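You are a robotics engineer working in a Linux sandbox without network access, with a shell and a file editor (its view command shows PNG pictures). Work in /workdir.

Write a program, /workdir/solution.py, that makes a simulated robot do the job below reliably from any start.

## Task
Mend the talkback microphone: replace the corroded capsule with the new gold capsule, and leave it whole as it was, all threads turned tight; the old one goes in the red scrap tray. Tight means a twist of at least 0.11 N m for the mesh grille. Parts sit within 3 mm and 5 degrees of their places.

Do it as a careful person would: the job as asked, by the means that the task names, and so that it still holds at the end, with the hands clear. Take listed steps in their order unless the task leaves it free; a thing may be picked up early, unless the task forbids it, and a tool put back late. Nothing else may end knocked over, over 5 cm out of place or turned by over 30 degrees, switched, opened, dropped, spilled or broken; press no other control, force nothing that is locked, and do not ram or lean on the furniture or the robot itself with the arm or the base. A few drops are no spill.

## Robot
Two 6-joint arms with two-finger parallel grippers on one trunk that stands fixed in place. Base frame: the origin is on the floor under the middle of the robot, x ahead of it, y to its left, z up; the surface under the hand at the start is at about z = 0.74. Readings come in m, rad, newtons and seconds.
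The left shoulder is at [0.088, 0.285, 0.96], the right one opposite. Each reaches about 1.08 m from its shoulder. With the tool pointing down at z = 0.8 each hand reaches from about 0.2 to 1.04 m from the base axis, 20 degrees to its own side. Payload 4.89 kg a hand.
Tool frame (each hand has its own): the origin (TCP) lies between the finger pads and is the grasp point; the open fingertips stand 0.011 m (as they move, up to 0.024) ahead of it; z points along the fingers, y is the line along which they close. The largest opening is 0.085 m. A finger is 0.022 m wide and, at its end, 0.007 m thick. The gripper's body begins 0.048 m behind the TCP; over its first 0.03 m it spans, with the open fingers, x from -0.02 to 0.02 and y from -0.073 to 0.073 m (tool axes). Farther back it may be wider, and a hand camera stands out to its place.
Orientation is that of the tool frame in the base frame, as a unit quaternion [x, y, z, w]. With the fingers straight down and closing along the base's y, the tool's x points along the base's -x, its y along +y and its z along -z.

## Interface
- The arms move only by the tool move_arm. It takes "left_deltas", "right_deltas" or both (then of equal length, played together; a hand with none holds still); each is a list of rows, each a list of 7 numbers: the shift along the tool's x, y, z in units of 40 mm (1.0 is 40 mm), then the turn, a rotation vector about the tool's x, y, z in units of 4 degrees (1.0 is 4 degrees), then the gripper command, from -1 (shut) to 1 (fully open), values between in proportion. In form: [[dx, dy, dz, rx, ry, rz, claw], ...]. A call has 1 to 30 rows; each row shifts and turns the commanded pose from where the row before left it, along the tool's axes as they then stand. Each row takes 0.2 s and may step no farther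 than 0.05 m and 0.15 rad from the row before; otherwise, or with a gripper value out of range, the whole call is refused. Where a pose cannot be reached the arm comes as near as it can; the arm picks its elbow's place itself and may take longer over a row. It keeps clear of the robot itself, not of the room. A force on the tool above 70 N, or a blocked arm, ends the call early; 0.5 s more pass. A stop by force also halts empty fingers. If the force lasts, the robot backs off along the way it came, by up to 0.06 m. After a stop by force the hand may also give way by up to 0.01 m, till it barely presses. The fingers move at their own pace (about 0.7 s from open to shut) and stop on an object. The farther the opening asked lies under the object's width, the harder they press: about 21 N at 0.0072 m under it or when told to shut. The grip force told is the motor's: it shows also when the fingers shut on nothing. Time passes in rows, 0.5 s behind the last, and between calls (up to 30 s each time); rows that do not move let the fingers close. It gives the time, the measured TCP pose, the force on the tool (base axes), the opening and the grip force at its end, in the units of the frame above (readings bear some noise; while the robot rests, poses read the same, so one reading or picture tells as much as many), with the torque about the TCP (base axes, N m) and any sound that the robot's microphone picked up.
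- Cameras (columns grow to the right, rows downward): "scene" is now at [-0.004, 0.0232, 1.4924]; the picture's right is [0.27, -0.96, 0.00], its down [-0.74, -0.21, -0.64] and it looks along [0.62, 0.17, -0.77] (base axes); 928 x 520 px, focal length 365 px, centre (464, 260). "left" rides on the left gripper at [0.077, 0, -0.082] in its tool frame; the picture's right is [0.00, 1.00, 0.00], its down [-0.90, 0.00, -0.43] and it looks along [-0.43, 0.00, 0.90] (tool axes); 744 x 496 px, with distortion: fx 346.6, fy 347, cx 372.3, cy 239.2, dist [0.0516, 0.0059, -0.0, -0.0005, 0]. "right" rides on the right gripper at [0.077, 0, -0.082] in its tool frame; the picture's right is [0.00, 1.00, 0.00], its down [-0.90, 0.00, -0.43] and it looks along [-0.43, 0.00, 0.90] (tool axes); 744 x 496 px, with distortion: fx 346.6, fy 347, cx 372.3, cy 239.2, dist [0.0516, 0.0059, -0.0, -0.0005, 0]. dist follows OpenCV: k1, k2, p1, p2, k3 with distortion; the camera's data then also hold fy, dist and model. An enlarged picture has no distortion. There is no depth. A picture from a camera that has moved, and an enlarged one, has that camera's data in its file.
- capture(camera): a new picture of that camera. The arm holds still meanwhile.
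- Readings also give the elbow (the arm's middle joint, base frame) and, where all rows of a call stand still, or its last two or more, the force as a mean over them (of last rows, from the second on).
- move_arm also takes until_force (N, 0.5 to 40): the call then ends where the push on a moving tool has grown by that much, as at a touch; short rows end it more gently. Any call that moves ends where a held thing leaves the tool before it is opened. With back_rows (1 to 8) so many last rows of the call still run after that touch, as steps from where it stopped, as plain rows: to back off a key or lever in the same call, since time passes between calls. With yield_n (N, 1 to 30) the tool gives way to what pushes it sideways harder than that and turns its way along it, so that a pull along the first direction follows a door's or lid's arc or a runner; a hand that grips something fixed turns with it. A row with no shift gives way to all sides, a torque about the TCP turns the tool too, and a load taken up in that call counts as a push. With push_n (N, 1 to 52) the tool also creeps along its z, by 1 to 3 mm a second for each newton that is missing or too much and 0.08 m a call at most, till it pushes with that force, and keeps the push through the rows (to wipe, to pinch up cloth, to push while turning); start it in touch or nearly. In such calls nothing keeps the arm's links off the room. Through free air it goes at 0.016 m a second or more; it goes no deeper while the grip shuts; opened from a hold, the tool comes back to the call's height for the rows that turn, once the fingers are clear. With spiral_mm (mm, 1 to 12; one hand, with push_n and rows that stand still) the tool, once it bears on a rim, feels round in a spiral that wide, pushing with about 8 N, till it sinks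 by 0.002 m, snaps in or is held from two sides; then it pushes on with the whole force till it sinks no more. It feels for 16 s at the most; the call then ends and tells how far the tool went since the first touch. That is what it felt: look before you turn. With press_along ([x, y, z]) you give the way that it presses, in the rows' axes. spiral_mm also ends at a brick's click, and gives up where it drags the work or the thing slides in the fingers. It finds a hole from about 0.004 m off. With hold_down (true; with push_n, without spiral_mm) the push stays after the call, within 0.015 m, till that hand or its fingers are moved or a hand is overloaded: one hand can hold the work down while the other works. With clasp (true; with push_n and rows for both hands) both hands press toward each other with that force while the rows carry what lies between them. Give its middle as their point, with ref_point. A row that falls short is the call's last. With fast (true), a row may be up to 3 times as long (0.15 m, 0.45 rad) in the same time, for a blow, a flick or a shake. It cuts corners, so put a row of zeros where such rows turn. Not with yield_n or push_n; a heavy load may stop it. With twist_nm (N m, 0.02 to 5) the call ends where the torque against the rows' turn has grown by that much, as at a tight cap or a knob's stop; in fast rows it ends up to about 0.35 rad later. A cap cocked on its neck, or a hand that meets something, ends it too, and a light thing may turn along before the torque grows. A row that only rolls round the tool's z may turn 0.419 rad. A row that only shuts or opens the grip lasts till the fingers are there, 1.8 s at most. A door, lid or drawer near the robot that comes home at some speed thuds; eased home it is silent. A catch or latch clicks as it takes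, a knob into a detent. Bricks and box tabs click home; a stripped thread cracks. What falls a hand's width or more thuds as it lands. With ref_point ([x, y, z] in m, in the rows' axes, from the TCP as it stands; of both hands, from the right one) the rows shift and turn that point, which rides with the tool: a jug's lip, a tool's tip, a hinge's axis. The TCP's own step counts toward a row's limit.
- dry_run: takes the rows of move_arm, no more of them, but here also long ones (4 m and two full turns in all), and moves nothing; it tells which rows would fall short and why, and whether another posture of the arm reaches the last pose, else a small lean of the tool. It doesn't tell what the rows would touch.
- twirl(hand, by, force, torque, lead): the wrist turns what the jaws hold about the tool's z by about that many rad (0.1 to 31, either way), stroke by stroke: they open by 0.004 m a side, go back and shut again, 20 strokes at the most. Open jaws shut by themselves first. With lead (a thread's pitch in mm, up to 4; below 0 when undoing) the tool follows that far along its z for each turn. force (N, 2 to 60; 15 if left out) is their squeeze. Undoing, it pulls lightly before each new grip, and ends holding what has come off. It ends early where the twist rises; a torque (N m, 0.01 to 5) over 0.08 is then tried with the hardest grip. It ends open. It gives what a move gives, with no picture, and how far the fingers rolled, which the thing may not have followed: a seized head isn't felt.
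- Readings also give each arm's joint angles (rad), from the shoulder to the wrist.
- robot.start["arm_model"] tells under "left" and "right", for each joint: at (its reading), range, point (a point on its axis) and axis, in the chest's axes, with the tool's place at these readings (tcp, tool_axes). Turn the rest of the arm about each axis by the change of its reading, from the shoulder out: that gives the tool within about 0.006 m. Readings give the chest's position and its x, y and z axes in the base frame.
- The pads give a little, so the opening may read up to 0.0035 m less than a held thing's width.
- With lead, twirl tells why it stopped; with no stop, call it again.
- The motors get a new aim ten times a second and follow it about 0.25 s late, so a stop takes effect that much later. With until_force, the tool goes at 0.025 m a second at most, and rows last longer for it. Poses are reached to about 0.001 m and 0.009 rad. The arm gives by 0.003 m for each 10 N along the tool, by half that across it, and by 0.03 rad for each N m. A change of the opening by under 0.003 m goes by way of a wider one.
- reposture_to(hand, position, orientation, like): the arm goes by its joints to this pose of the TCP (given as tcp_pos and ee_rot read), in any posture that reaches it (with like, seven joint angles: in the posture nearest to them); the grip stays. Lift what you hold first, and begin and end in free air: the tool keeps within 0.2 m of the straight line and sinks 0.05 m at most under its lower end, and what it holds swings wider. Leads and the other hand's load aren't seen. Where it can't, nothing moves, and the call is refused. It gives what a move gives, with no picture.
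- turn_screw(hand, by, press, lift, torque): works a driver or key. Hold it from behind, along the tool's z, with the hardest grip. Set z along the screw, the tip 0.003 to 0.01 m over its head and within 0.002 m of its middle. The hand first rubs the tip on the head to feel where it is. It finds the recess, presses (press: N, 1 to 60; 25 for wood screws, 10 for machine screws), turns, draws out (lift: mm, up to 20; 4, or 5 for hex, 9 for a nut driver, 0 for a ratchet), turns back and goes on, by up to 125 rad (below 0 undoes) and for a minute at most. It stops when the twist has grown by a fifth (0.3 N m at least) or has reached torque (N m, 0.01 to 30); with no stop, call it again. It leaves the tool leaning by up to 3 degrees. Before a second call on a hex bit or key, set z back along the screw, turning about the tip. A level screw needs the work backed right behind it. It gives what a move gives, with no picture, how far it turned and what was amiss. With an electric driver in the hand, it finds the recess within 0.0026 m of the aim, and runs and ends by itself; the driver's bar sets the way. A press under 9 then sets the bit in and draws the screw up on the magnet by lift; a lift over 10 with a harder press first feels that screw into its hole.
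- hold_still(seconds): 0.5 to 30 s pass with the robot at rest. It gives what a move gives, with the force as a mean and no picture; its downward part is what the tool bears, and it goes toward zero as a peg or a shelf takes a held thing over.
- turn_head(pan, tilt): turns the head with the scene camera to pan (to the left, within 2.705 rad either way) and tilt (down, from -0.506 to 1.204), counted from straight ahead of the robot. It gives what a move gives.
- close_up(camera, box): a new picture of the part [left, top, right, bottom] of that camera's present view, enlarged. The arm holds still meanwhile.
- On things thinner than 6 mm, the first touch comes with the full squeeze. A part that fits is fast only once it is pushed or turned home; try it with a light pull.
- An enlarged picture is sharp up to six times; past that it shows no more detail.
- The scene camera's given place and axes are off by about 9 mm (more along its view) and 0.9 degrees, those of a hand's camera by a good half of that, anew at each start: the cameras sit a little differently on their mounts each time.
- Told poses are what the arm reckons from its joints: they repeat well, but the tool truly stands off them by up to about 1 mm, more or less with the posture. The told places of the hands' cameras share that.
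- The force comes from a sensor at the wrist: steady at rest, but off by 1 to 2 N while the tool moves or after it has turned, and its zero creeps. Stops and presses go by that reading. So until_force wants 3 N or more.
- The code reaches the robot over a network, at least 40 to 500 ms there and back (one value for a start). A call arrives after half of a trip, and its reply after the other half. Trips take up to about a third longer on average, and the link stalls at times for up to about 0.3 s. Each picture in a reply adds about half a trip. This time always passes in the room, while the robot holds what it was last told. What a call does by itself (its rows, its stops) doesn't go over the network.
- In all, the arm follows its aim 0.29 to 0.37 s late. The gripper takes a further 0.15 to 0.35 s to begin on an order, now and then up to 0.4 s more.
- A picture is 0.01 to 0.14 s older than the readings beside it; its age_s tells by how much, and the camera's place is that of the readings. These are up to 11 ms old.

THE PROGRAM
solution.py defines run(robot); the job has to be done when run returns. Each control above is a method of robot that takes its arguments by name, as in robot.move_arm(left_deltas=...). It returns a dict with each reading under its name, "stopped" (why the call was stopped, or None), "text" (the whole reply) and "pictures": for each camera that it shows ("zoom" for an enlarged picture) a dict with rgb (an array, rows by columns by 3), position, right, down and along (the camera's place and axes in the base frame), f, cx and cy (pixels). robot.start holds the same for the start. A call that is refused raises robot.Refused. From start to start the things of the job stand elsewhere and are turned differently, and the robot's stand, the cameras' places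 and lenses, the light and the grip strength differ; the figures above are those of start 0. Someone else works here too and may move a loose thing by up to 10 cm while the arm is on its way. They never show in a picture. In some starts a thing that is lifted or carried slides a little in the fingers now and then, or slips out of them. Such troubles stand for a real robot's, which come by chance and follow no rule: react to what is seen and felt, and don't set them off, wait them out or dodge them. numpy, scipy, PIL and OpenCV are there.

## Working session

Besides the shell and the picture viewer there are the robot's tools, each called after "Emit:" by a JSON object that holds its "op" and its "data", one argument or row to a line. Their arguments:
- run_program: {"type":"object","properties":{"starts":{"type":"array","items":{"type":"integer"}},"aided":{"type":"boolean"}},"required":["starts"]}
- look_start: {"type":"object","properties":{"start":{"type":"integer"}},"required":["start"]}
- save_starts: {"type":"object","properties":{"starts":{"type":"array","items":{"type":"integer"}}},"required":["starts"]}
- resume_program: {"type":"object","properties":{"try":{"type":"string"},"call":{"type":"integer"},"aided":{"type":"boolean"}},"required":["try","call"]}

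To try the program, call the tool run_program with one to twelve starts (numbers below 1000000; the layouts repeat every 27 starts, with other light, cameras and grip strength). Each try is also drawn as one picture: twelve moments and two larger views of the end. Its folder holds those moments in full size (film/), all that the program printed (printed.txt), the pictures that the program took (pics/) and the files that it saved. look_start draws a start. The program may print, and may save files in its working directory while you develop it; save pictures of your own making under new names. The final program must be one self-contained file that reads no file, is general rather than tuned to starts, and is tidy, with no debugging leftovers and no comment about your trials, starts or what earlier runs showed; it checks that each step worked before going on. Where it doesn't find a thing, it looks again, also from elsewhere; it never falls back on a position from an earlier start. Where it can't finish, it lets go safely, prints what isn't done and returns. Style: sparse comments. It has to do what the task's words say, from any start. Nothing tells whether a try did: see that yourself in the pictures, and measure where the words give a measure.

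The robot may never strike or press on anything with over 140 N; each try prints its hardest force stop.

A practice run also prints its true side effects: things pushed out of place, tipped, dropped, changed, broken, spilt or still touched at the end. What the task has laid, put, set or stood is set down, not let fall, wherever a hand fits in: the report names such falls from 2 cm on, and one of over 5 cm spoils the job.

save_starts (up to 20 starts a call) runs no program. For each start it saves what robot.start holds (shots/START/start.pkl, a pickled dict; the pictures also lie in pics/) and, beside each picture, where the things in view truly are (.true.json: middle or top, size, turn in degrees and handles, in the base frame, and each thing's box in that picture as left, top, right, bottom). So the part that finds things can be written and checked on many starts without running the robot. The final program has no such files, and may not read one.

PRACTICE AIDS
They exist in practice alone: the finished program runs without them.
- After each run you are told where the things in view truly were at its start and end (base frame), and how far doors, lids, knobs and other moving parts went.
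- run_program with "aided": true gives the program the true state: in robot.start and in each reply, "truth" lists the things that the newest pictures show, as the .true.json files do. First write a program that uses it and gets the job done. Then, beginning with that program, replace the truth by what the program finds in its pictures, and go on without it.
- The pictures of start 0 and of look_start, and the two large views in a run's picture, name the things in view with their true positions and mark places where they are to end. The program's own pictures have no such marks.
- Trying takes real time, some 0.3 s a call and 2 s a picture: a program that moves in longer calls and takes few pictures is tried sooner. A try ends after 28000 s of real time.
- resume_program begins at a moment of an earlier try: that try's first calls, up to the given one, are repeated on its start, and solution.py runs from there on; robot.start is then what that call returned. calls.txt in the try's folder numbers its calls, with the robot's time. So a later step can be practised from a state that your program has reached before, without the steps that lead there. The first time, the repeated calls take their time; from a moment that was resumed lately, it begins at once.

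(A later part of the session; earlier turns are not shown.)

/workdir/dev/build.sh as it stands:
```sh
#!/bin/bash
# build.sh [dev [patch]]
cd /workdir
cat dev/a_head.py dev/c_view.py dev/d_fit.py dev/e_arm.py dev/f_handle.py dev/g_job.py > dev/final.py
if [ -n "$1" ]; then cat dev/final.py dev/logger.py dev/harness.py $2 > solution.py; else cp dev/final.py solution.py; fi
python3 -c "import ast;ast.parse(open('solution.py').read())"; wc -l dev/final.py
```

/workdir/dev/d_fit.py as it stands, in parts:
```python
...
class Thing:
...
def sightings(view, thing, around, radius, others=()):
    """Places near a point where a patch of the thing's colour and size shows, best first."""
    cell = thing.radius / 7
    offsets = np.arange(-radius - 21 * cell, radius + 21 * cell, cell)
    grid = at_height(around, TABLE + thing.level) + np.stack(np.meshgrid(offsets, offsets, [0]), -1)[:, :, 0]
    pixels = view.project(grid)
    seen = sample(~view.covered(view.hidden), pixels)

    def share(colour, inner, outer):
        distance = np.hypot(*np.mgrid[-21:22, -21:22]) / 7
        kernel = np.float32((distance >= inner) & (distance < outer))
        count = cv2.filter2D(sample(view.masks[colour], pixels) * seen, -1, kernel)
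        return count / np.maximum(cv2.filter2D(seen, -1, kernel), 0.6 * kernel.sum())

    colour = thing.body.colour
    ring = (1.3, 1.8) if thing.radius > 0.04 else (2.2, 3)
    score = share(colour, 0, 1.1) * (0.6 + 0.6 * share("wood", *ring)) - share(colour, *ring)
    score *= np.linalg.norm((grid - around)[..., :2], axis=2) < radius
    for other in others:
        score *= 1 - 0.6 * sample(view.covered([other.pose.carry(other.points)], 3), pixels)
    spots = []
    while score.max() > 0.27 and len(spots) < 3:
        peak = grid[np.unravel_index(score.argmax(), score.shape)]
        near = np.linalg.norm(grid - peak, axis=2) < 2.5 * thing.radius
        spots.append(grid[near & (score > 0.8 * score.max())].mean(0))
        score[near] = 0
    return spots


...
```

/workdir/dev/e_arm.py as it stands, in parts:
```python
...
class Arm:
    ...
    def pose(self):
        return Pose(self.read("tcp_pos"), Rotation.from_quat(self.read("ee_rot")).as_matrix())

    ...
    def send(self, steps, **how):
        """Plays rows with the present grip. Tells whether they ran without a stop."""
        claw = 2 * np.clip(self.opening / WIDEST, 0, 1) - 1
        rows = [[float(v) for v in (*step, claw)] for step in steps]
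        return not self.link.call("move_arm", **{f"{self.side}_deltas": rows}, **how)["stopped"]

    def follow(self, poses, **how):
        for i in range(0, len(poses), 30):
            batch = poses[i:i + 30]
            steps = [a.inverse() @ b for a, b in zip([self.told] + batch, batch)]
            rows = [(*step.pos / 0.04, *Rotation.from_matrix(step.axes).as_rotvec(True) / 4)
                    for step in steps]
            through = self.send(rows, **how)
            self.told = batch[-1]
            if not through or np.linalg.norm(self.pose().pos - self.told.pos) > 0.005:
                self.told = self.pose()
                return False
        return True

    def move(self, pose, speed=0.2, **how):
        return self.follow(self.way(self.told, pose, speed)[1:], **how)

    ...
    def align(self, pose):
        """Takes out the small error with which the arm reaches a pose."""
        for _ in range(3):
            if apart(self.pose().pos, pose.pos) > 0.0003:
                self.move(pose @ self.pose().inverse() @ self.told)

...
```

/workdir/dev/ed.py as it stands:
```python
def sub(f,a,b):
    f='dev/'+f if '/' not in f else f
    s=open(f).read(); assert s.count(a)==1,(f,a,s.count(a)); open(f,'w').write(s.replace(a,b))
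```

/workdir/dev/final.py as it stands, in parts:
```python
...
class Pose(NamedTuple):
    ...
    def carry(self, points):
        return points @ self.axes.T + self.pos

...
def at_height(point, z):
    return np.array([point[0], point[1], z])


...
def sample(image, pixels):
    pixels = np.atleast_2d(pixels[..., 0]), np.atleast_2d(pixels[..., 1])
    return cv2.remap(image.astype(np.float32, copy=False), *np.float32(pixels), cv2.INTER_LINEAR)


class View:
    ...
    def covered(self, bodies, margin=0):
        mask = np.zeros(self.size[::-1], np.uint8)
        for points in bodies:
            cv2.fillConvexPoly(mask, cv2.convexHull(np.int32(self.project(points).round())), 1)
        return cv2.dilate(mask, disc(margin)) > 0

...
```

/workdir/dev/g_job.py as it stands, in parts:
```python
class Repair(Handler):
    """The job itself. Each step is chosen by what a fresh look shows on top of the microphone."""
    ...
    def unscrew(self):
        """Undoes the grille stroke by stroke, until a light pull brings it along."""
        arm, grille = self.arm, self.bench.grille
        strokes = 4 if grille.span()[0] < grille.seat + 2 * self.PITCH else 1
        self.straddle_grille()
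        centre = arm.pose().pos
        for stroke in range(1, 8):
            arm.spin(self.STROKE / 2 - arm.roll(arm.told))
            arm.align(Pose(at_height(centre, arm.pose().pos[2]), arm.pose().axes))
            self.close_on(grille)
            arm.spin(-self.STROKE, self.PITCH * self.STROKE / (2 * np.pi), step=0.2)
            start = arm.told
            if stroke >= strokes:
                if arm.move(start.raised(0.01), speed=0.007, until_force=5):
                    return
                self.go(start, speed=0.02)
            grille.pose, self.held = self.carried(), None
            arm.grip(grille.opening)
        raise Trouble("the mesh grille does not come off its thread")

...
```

```bash
cd /workdir && sed -n 216,275p runs/017_start0/trace.txt | cut -c1-210; for s in 0 4 11; do grep -n -B3 -A1 '!!.*\(stopped\|clear way\)' runs/017_start$s/trace.txt | cut -c1-330|head -24; done
```

```text
           > sightings [view,scrap tray,[0.7136 0.068  0.74  ],0.0500] -> [[0.7147 0.0668 0.755 ]]  cpu0.0
           > refine [scrap tray,P([0.7147 0.0668 0.752 ],0.0)] -> [P([0.7135 0.0679 0.752 ],0.0),0.8666]  ERR scrap tray [-0.5 -1.1  0. ] tilt 0.0/0 cpu0.0
         > measure_stand [,scrap tray,[0.7136 0.068  0.74  ]] -> True  cpu0.1
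       > find [,scrap tray,g] -> None  cpu0.1
95 scrap/in_tray/find/measure_part move_arm 203.6 left [0.7129, 0.0682, 0.8713] q6 -0.998 F [-2.4, 0.7, -1.0] Tz 0.09 gap 0.0853 0.0  
96 scrap/in_tray/find/measure_part close_up {'camera': 'left', 'box': [246, 132, 513, 311]} 
           > sightings [view,corroded capsule,[0.7135 0.0679 0.7611],0.0500,[microphone,scrap tray,mesh grille,foam liner,gold capsule]] -> []  cpu0.0
         > measure_part [,corroded capsule,[0.7135 0.0679 0.74  ]] -> False  cpu0.1
97 scrap/in_tray/find move_arm 206.4 left [0.7131, 0.0683, 0.9403] q6 -1.497 F [-2.3, 0.2, -2.1] Tz 0.1 gap 0.0853 0.0  
98 scrap/in_tray/find capture {'camera': 'left'} 
         > sightings [view,corroded capsule,[0.7135 0.0679 0.74  ],0.2500,[microphone,scrap tray,mesh grille,foam liner,gold capsule]] -> []  cpu0.0
99 scrap/in_tray/find move_arm 213.8 left [0.7126, 0.0681, 0.9403] q6 1.431 F [3.2, 0.0, 0.9] Tz -0.16 gap 0.0853 0.2  
100 scrap/in_tray/find move_arm 215.4 left [0.7127, 0.0681, 0.9404] q6 1.497 F [2.6, 0.5, 0.8] Tz -0.17 gap 0.0853 0.1  
101 scrap/in_tray/find capture {'camera': 'left'} 
         > sightings [view,corroded capsule,[0.7135 0.0679 0.74  ],0.2500,[microphone,scrap tray,mesh grille,foam liner,gold capsule]] -> [[0.8552 0.1773 0.7611],[0.9074 0.107  0.7611],[0.817  0.2084 0.7611]]  
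102 scrap/in_tray/find/measure_part move_arm 222.9 left [0.8545, 0.1767, 0.8722] q6 -0.99 F [-1.3, -0.5, -0.4] Tz 0.06 gap 0.0853 0.1  
103 scrap/in_tray/find/measure_part move_arm 224.1 left [0.8542, 0.1777, 0.8723] q6 -1.0 F [-1.0, -0.6, -0.7] Tz 0.06 gap 0.0853 0.1  
104 scrap/in_tray/find/measure_part close_up {'camera': 'left', 'box': [247, 132, 513, 310]} 
           > sightings [view,corroded capsule,[0.8552 0.1773 0.7611],0.0500,[microphone,scrap tray,mesh grille,foam liner,gold capsule]] -> []  cpu0.0
         > measure_part [,corroded capsule,[0.8552 0.1773 0.7611]] -> False  cpu0.1
105 scrap/in_tray/find/measure_part move_arm 226.5 left [0.8881, 0.1116, 0.8706] q6 -0.997 F [-1.7, 0.7, -1.2] Tz 0.06 gap 0.0853 0.1  
106 scrap/in_tray/find/measure_part close_up {'camera': 'left', 'box': [246, 134, 512, 311]} 
           > sightings [view,corroded capsule,[0.9074 0.107  0.7611],0.0500,[microphone,scrap tray,mesh grille,foam liner,gold capsule]] -> []  cpu0.0
         > measure_part [,corroded capsule,[0.9074 0.107  0.7611]] -> False  cpu0.1
107 scrap/in_tray/find move_arm 233.1 left [0.5082, 0.4196, 1.1599] q6 -0.007 F [1.6, -0.5, 0.0] Tz -0.08 gap 0.0853 0.1  
108 scrap/in_tray/find capture {'camera': 'scene'} 
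109 scrap/in_tray/find close_up {'camera': 'scene', 'box': [250, 140, 677, 379]} 
         > sightings [view,corroded capsule,[0.7135 0.0679 0.74  ],0.5000,[microphone,scrap tray,mesh grille,foam liner,gold capsule]] -> [[1.0544 0.3643 0.7611],[1.0288 0.4376 0.7611],[0.9034 0.0928 0.7611]]  
110 scrap/in_tray/find/measure_part move_arm 241.0 left [1.0159, 0.3611, 0.8659] q6 -0.997 F [-0.7, 2.6, -1.1] Tz -0.05 gap 0.0853 0.1  
111 scrap/in_tray/find/measure_part close_up {'camera': 'left', 'box': [246, 131, 511, 309]} 
           > sightings [view,corroded capsule,[1.0544 0.3643 0.7611],0.0500,[microphone,scrap tray,mesh grille,foam liner,gold capsule]] -> []  cpu0.0
         > measure_part [,corroded capsule,[1.0544 0.3643 0.7611]] -> False  cpu0.1
112 scrap/in_tray/find/measure_part move_arm 243.0 left [0.991, 0.4318, 0.866] q6 -0.998 F [0.1, 1.1, -1.8] Tz 0.0 gap 0.0853 0.1  
113 scrap/in_tray/find/measure_part close_up {'camera': 'left', 'box': [245, 131, 511, 309]} 
           > sightings [view,corroded capsule,[1.0288 0.4376 0.7611],0.0500,[microphone,scrap tray,mesh grille,foam liner,gold capsule]] -> [[1.0705 0.4163 0.7611]]  cpu0.0
114 scrap/in_tray/find/measure_part move_arm 247.8 left [1.0322, 0.4114, 0.8666] q6 0.4 F [1.9, 1.1, 0.8] Tz -0.14 gap 0.0853 0.1  
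115 scrap/in_tray/find/measure_part close_up {'camera': 'left', 'box': [247, 131, 512, 308]} 
           > sightings [view,corroded capsule,[1.0705 0.4163 0.7611],0.0500,[microphone,scrap tray,mesh grille,foam liner,gold capsule]] -> [[1.0658 0.4356 0.7611]]  cpu0.0
           > locate [corroded capsule,[1.0487 0.4257 0.7826]] -> [P([1.0559 0.4221 0.7522],83.7),0.1531]  ERR corroded capsule [341.9 353.1  -8.8] tilt 83.7/0 cpu1.8
         > measure_part [,corroded capsule,[1.0288 0.4376 0.7611]] -> False  cpu2.0
116 scrap/in_tray/find/measure_part move_arm 251.7 left [1.0321, 0.4115, 0.9261] q6 0.398 F [2.5, 0.8, 0.2] Tz -0.14 gap 0.0853 0.1  
117 scrap/in_tray/find/measure_part move_arm 257.8 left [0.8841, 0.0966, 0.9258] q6 -1.002 F [-0.7, 0.5, -1.2] Tz 0.06 gap 0.0853 0.0  
118 scrap/in_tray/find/measure_part move_arm 259.4 left [0.8839, 0.0967, 0.8705] q6 -1.0 F [-1.3, 1.1, -0.9] Tz 0.07 gap 0.0853 0.1  
119 scrap/in_tray/find/measure_part close_up {'camera': 'left', 'box': [246, 132, 513, 310]} 
           > sightings [view,corroded capsule,[0.9034 0.0928 0.7611],0.0500,[microphone,scrap tray,mesh grille,foam liner,gold capsule]] -> []  cpu0.0
         > measure_part [,corroded capsule,[0.9034 0.0928 0.7611]] -> False  cpu0.1
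120 scrap/in_tray/find turn_head {'pan': 0.776, 'tilt': 0.873} 
121 scrap/in_tray/find capture {'camera': 'scene'} 
122 scrap/in_tray/find close_up {'camera': 'scene', 'box': [250, 140, 677, 379]} 
         > sightings [view,corroded capsule,[0.7135 0.0679 0.74  ],0.5000,[microphone,scrap tray,mesh grille,foam liner,gold capsule]] -> [[0.8548 0.164  0.7611],[0.7235 0.0556 0.7611],[0.8051 0.2066 0.7611]]  
123 scrap/in_tray/find/measure_part move_arm 264.5 left [0.8543, 0.1642, 0.8723] q6 -0.997 F [-1.4, -0.4, -1.2] Tz 0.06 gap 0.0853 0.1  
124 scrap/in_tray/find/measure_part close_up {'camera': 'left', 'box': [246, 132, 513, 310]} 
           > sightings [view,corroded capsule,[0.8548 0.164  0.7611],0.0500,[microphone,scrap tray,mesh grille,foam liner,gold capsule]] -> []  cpu0.0
         > measure_part [,corroded capsule,[0.8548 0.164  0.7611]] -> False  cpu0.1
125 scrap/in_tray/find/measure_part move_arm 267.4 left [0.7229, 0.055, 0.8721] q6 -0.998 F [-1.1, 0.8, -1.5] Tz 0.06 gap 0.0853 0.1  
126 scrap/in_tray/find/measure_part close_up {'camera': 'left', 'box': [247, 132, 514, 310]} 
           > sightings [view,corroded capsule,[0.7235 0.0556 0.7611],0.0500,[microphone,scrap tray,mesh grille,foam liner,gold capsule]] -> []  cpu0.0
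         > measure_part [,corroded capsule,[0.7235 0.0556 0.7611]] -> False  cpu0.1
127 scrap/in_tray/find/measure_part move_arm 270.2 left [0.8047, 0.2063, 0.8718] q6 -1.004 F [-1.6, 0.3, -1.6] Tz 0.05 gap 0.0853 0.1  
128 scrap/in_tray/find/measure_part close_up {'camera': 'left', 'box': [246, 132, 513, 310]} 
632-319 scrap/find/measure_part close_up {'camera': 'left', 'box': [247, 127, 513, 304]} 
633-         > sightings [view,corroded capsule,[1.0535 0.356  0.7611],0.0500,[microphone,scrap tray,mesh grille,foam liner,gold capsule]] -> []  cpu0.0
634-       > measure_part [,corroded capsule,[1.0535 0.356  0.7611]] -> False  cpu0.1
635:         !! measure_part the hand has no clear way
636:       !! find the hand has no clear way
637:     !! scrap the hand has no clear way
638:   !! step the hand has no clear way
639-320 free_hand move_arm 642.2 left [1.0159, 0.3512, 0.903] q6 -1.002 F [-0.2, 1.2, -2.0] Tz -0.01 gap 0.0853 0.1  
--
779-       > measure_part [,corroded capsule,[1.029  0.4364 0.7611]] -> False  cpu2.0
780-394 scrap/find/measure_part move_arm 796.1 left [1.0336, 0.4094, 0.9134] q6 0.394 F [1.7, 1.6, 0.0] Tz -0.16 gap 0.0853 0.1  
781-395 scrap/find/measure_part move_arm 802.6 left [0.8518, 0.1588, 0.9139] q6 -1.005 F [-1.5, 0.4, -0.9] Tz 0.08 gap 0.0853 0.0  
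782:         !! measure_part the hand was stopped on its way
783:       !! find the hand was stopped on its way
784:     !! scrap the hand was stopped on its way
785:   !! step the hand was stopped on its way
786-396 free_hand move_arm 803.8 left [0.8519, 0.1587, 0.9191] q6 -1.005 F [-2.0, 1.0, -1.7] Tz 0.06 gap 0.0853 0.0  
658-         > sightings [view,corroded capsule,[ 0.8297 -0.4484  0.7611],0.0500,[microphone,scrap tray,mesh grille,foam liner,gold capsule]] -> []  cpu0.0
659-       > measure_part [,corroded capsule,[ 0.8297 -0.4484  0.7611]] -> False  cpu0.1
660-324 scrap/find move_arm 578.1 right [0.5129, -0.416, 1.1621] q6 0.017 F [-0.1, 0.0, -0.3] Tz -0.04 gap 0.0851 0.0  
661:       !! find the hand was stopped on its way
662:     !! scrap the hand was stopped on its way
663:   !! step the hand was stopped on its way
664-325 free_hand move_arm 579.1 right [0.513, -0.416, 1.1665] q6 0.019 F [-0.2, -0.3, -0.6] Tz -0.03 gap 0.0851 0.0  
```

```bash
cd /workdir && python3 - <<'E'
import sys; sys.path.insert(0,'dev')
from ed import sub
sub('d_fit.py','''    score = share(colour, 0, 1.1) * (0.6 + 0.6 * share("wood", *ring)) - share(colour, *ring)
''','''    ground = share("wood", *ring) + share("red", *ring)
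    score = share(colour, 0, 1.1) * (0.6 + 0.6 * ground) - share(colour, *ring)
''')
sub('d_fit.py','''        score *= 1 - 0.6 * sample(view.covered([other.pose.carry(other.points)], 3), pixels)
''','''        if other.body.colour != "red":
            score *= 1 - 0.6 * sample(view.covered([other.pose.carry(other.points)], 3), pixels)
''')
sub('e_arm.py','''            through = self.send(rows, **how)
            self.told = batch[-1]
            if not through or np.linalg.norm(self.pose().pos - self.told.pos) > 0.005:
                self.told = self.pose()
                return False
        return True
''','''            through = self.send(rows, **how)
            self.told = batch[-1]
            if not through:
                break
        if through and np.linalg.norm(self.pose().pos - self.told.pos) < 0.005:
            return True
        self.told = self.pose()
        return False
''')
sub('e_arm.py','> 0.0003','> 0.0007')
sub('g_job.py','''        centre = arm.pose().pos
''','')
sub('g_job.py','''            arm.align(Pose(at_height(centre, arm.pose().pos[2]), arm.pose().axes))
''','')
E
cat > dev/p_short.py <<'E'

def _patch(L):
    f=Repair.recover; n=[0]
    def g(s):
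        n[0]+=1
        if n[0]>2: raise RuntimeError('enough')
        f(s)
    Repair.recover=g
E
bash dev/build.sh dev dev/p_short.py
```

```text
1261 dev/final.py
```

Emit:
{"op": "run_program", "data": {
  "starts": [0,1,11],
  "aided": true
}}

```text
start 0: the program ran to its end; ended at 468 s after 183 calls; force stops 0; side effects: none; picture: runs/018_start0/film.png
truly, at the start (base frame, m): talkback microphone middle [0.644, 0.215, 0.774], turned -141.0 degrees; gold capsule middle [0.502, 0.062, 0.757], turned 114.0 degrees; mesh grille middle [0.644, 0.215, 0.828], turned -141.0 degrees; red scrap tray top [0.713, 0.069, 0.744], turned 37.0 degrees; capsule holder middle [0.562, 0.039, 0.748], turned -135.0 degrees; microphone leaflet middle [0.811, -0.158, 0.873], turned -135.0 degrees; red scrap tray middle [0.713, 0.069, 0.752], turned 37.0 degrees
truly, at the end (base frame, m): talkback microphone middle [0.644, 0.215, 0.774], turned -141.0 degrees; gold capsule middle [0.644, 0.215, 0.817], turned 129.0 degrees; mesh grille middle [0.644, 0.215, 0.828], turned -133.0 degrees; corroded capsule middle [0.714, 0.069, 0.761], turned -171.0 degrees; red scrap tray top [0.713, 0.069, 0.744], turned 37.0 degrees
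The microphone is mended.

start 1: the program ran to its end; ended at 591 s after 260 calls; force stops 0; side effects: none; picture: runs/018_start1/film.png
truly, at the start (base frame, m): talkback microphone middle [0.714, 0.061, 0.774], turned -153.0 degrees; gold capsule middle [0.915, -0.073, 0.757], turned 16.0 degrees; mesh grille middle [0.714, 0.061, 0.828], turned -153.0 degrees; red scrap tray top [0.749, -0.167, 0.744], turned -122.0 degrees; capsule holder middle [0.633, -0.103, 0.748], turned -135.0 degrees; red scrap tray middle [0.749, -0.167, 0.752], turned -122.0 degrees; microphone leaflet middle [0.929, -0.356, 0.873], turned -134.0 degrees
truly, at the end (base frame, m): talkback microphone middle [0.714, 0.061, 0.774], turned -153.0 degrees; foam liner middle [0.714, 0.061, 0.825], turned -152.0 degrees; gold capsule middle [0.714, 0.061, 0.817], turned 80.0 degrees; mesh grille middle [0.714, 0.061, 0.828], turned -144.0 degrees; corroded capsule middle [0.75, -0.167, 0.761], turned -151.0 degrees; red scrap tray top [0.749, -0.167, 0.744], turned -122.0 degrees
Setback: the gold capsule is not in the fingers.
Setback: the gold capsule is no longer where it was.
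The microphone is mended.

start 11: the program ran to its end; ended at 481 s after 195 calls; force stops 0; side effects: none; picture: runs/018_start11/film.png
truly, at the start (base frame, m): talkback microphone middle [0.692, -0.279, 0.774], turned -169.0 degrees; gold capsule middle [0.435, -0.387, 0.757], turned -109.0 degrees; mesh grille middle [0.692, -0.279, 0.828], turned -169.0 degrees; red scrap tray top [0.621, -0.49, 0.744], turned -162.0 degrees; microphone leaflet middle [0.565, -0.689, 0.873], turned 178.0 degrees; red scrap tray middle [0.621, -0.49, 0.752], turned -162.0 degrees; capsule holder middle [0.525, -0.32, 0.748], turned -180.0 degrees
truly, at the end (base frame, m): talkback microphone middle [0.691, -0.28, 0.774], turned 81.0 degrees; gold capsule middle [0.691, -0.28, 0.817], turned -101.0 degrees; mesh grille middle [0.691, -0.28, 0.828], turned 78.0 degrees; corroded capsule middle [0.621, -0.49, 0.761], turned 66.0 degrees; red scrap tray top [0.621, -0.49, 0.744], turned -162.0 degrees; capsule holder middle [0.525, -0.32, 0.748], turned -180.0 degrees; microphone leaflet middle [0.565, -0.689, 0.873], turned 178.0 degrees; red scrap tray middle [0.621, -0.49, 0.752], turned -162.0 degrees
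The microphone is mended.
```

```bash
cd /workdir; for s in 0 1 11; do echo == $s; grep -n 'tighten\|T talkback' runs/018_start$s/trace.txt | cut -c1-330; done
```

```text
== 0
2:      T talkback microphone [0.644, 0.215, 0.774] -141.0 0 [0.74, 0.808]
419:161 tighten/straddle move_arm 337.1 left [0.6426, 0.2139, 0.9058] q6 -0.007 F [-0.8, -0.3, 0.3] Tz 0.0 gap 0.0629 0.1  
420:162 tighten/straddle close_up {'camera': 'left', 'box': [224, 146, 540, 356]} 
422:163 tighten/straddle move_arm 341.5 left [0.6429, 0.2138, 0.8461] q6 -0.007 F [1.0, 0.0, -0.1] Tz 0.0 gap 0.0629 0.0 {'until_force': 7} 
425:164 tighten twirl 412.6 left [0.643, 0.2146, 0.8452] q6 -2.615 F [-3.78, -0.37, -1.66] Tz 0.2 gap 0.0652 0.1 {'by': 22, 'force': 25, 'lead': 1.0, 'torque': 0.17} ['fingers rolled: 18.326', 'strokes: 7']
427:165 tighten twirl 436.9 left [0.6434, 0.2147, 0.8457] q6 0.0 F [-0.78, -1.19, 0.27] Tz 0.01 gap 0.0644 0.0 {'by': 22, 'force': 25, 'lead': 1.0, 'torque': 0.17} ['fingers rolled: 0.314', 'strokes: 2', 'stopped: the twist at the wrist rose to the torque asked for']
429:166 tighten move_arm 439.3 left [0.6436, 0.2149, 0.8459] q6 -0.002 F [-0.82, -1.1, 0.34] Tz -0.01 gap 0.0433 20.7  
430:167 tighten move_arm 440.5 left [0.6436, 0.2149, 0.8459] q6 -0.023 F [-0.8, -1.0, -0.3] Tz 0.2 gap 0.0433 20.3  
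431:168 tighten move_arm 441.6 left [0.6436, 0.2149, 0.8459] q6 -0.052 F [-0.3, -0.5, -1.3] Tz 0.21 gap 0.0433 20.6  
432:169 tighten move_arm 442.8 left [0.6436, 0.2149, 0.8459] q6 -0.084 F [-0.4, -1.3, -0.7] Tz 0.2 gap 0.0433 21.0  
433:170 tighten move_arm 443.9 left [0.6436, 0.2149, 0.8459] q6 -0.106 F [-0.2, -1.5, -0.4] Tz 0.39 gap 0.0428 21.1  
434:171 tighten move_arm 445.5 left [0.6436, 0.2149, 0.8459] q6 -0.119 F [-0.61, -1.11, -0.42] Tz 0.02 gap 0.0631 0.0  
435:172 tighten move_arm 447.6 left [0.6433, 0.215, 0.9016] q6 -0.119 F [-0.9, 0.0, -1.6] Tz 0.0 gap 0.0631 0.0  
436:   > tighten [] -> None  cpu0.2
== 1
2:      T talkback microphone [0.714, 0.061, 0.774] -153.0 0 [0.74, 0.808]
621:238 tighten/straddle move_arm 465.1 left [0.7145, 0.0611, 0.9045] q6 -0.002 F [0.8, -0.2, -0.2] Tz -0.01 gap 0.0634 0.1  
622:239 tighten/straddle close_up {'camera': 'left', 'box': [215, 138, 535, 352]} 
624:240 tighten/straddle move_arm 468.9 left [0.7141, 0.0608, 0.8445] q6 -0.002 F [-0.6, -0.2, 0.1] Tz 0.0 gap 0.0634 0.2 {'until_force': 7} 
627:241 tighten twirl 538.3 left [0.714, 0.0611, 0.8445] q6 -2.618 F [-2.31, -1.82, 1.69] Tz -0.02 gap 0.0652 0.1 {'by': 22, 'force': 25, 'lead': 1.0, 'torque': 0.17} ['fingers rolled: 18.326', 'strokes: 7']
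629:242 tighten twirl 562.5 left [0.7135, 0.0617, 0.8448] q6 0.01 F [-0.07, -0.06, -0.21] Tz -0.01 gap 0.0644 0.1 {'by': 22, 'force': 25, 'lead': 1.0, 'torque': 0.17} ['fingers rolled: 0.332', 'strokes: 2', 'stopped: the twist at the wrist rose to the torque asked for']
631:243 tighten move_arm 564.6 left [0.7135, 0.0617, 0.8449] q6 0.009 F [-0.36, 0.11, -0.08] Tz -0.03 gap 0.0432 22.7  
632:244 tighten move_arm 565.5 left [0.7135, 0.0617, 0.8449] q6 -0.014 F [-0.4, -0.7, 0.5] Tz 0.19 gap 0.0432 22.1  
633:245 tighten move_arm 566.4 left [0.7135, 0.0617, 0.8449] q6 -0.044 F [-0.5, -0.2, -0.3] Tz 0.16 gap 0.0432 22.5  
634:246 tighten move_arm 567.2 left [0.7136, 0.0618, 0.8449] q6 -0.073 F [-0.2, -0.2, 0.3] Tz 0.19 gap 0.0432 21.9  
635:247 tighten move_arm 568.1 left [0.7136, 0.0618, 0.8449] q6 -0.098 F [0.0, -0.2, 0.3] Tz 0.37 gap 0.0428 22.7  
636:248 tighten move_arm 569.6 left [0.7135, 0.0618, 0.8449] q6 -0.112 F [-0.27, -0.21, 0.18] Tz -0.01 gap 0.0634 0.0  
637:249 tighten move_arm 571.5 left [0.7134, 0.0614, 0.9017] q6 -0.112 F [-0.6, -0.2, 0.0] Tz -0.01 gap 0.0634 0.0  
638:   > tighten [] -> None  cpu0.2
== 11
2:      T talkback microphone [0.692, -0.279, 0.774] -169.0 0 [0.74, 0.808]
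51:      T talkback microphone [0.691, -0.279, 0.774] -168.0 0 [0.74, 0.808]
78:      T talkback microphone [0.692, -0.281, 0.774] 80.0 0 [0.74, 0.808]
84:      T talkback microphone [0.692, -0.28, 0.774] 81.0 0 [0.74, 0.808]
419:      T talkback microphone [0.691, -0.281, 0.774] 81.0 0 [0.74, 0.808]
442:171 tighten/straddle move_arm 352.0 right [0.6911, -0.2801, 0.9045] q6 0.005 F [-0.3, 0.2, -0.7] Tz 0.01 gap 0.0633 0.2  
443:172 tighten/straddle close_up {'camera': 'right', 'box': [211, 151, 527, 362]} 
445:173 tighten/straddle move_arm 356.1 right [0.6912, -0.2812, 0.8451] q6 0.003 F [0.2, 0.2, 0.3] Tz 0.0 gap 0.0633 0.1 {'until_force': 7} 
446:174 tighten/straddle/align move_arm 357.2 right [0.6904, -0.2797, 0.8473] q6 0.007 F [-0.1, -0.5, 0.0] Tz -0.01 gap 0.0633 0.1  
447:175 tighten/straddle/align move_arm 358.2 right [0.6904, -0.2798, 0.8471] q6 -0.007 F [0.1, -0.2, -0.1] Tz 0.0 gap 0.0633 0.1  
450:176 tighten twirl 428.3 right [0.6916, -0.2795, 0.8458] q6 2.625 F [6.47, -3.84, 6.57] Tz -0.03 gap 0.0651 0.1 {'by': 22, 'force': 25, 'lead': 1.0, 'torque': 0.17} ['fingers rolled: 18.326', 'strokes: 7']
451:      T talkback microphone [0.691, -0.28, 0.774] 81.0 0 [0.74, 0.808]
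454:177 tighten twirl 452.6 right [0.6912, -0.2795, 0.8463] q6 -0.072 F [-0.06, -0.14, -0.32] Tz -0.02 gap 0.0651 0.0 {'by': 22, 'force': 25, 'lead': 1.0, 'torque': 0.17} ['fingers rolled: 0.332', 'strokes: 2', 'stopped: the twist at the wrist rose to the torque asked for']
456:178 tighten move_arm 454.9 right [0.6913, -0.2794, 0.8464] q6 -0.072 F [-0.02, -0.14, -0.3] Tz -0.02 gap 0.0444 40.5  
457:179 tighten move_arm 455.9 right [0.6913, -0.2794, 0.8463] q6 -0.051 F [-0.1, -0.3, -0.1] Tz 0.2 gap 0.0444 40.9  
458:180 tighten move_arm 456.9 right [0.6913, -0.2794, 0.8463] q6 -0.017 F [-0.1, -0.3, -0.1] Tz 0.2 gap 0.0444 40.7  
459:181 tighten move_arm 458.0 right [0.6913, -0.2794, 0.8463] q6 0.012 F [0.1, -0.2, 0.1] Tz 0.19 gap 0.0444 40.6  
460:182 tighten move_arm 459.0 right [0.6916, -0.2794, 0.8464] q6 0.038 F [1.0, -0.5, 0.5] Tz 0.39 gap 0.0444 40.4  
461:183 tighten move_arm 460.4 right [0.6916, -0.2794, 0.8464] q6 0.047 F [0.22, -0.32, 0.41] Tz -0.01 gap 0.0633 0.0  
462:184 tighten move_arm 462.5 right [0.6913, -0.2796, 0.9015] q6 0.047 F [0.0, -0.5, -0.2] Tz -0.02 gap 0.0633 0.1  
463:   > tighten [] -> None  cpu0.2
```

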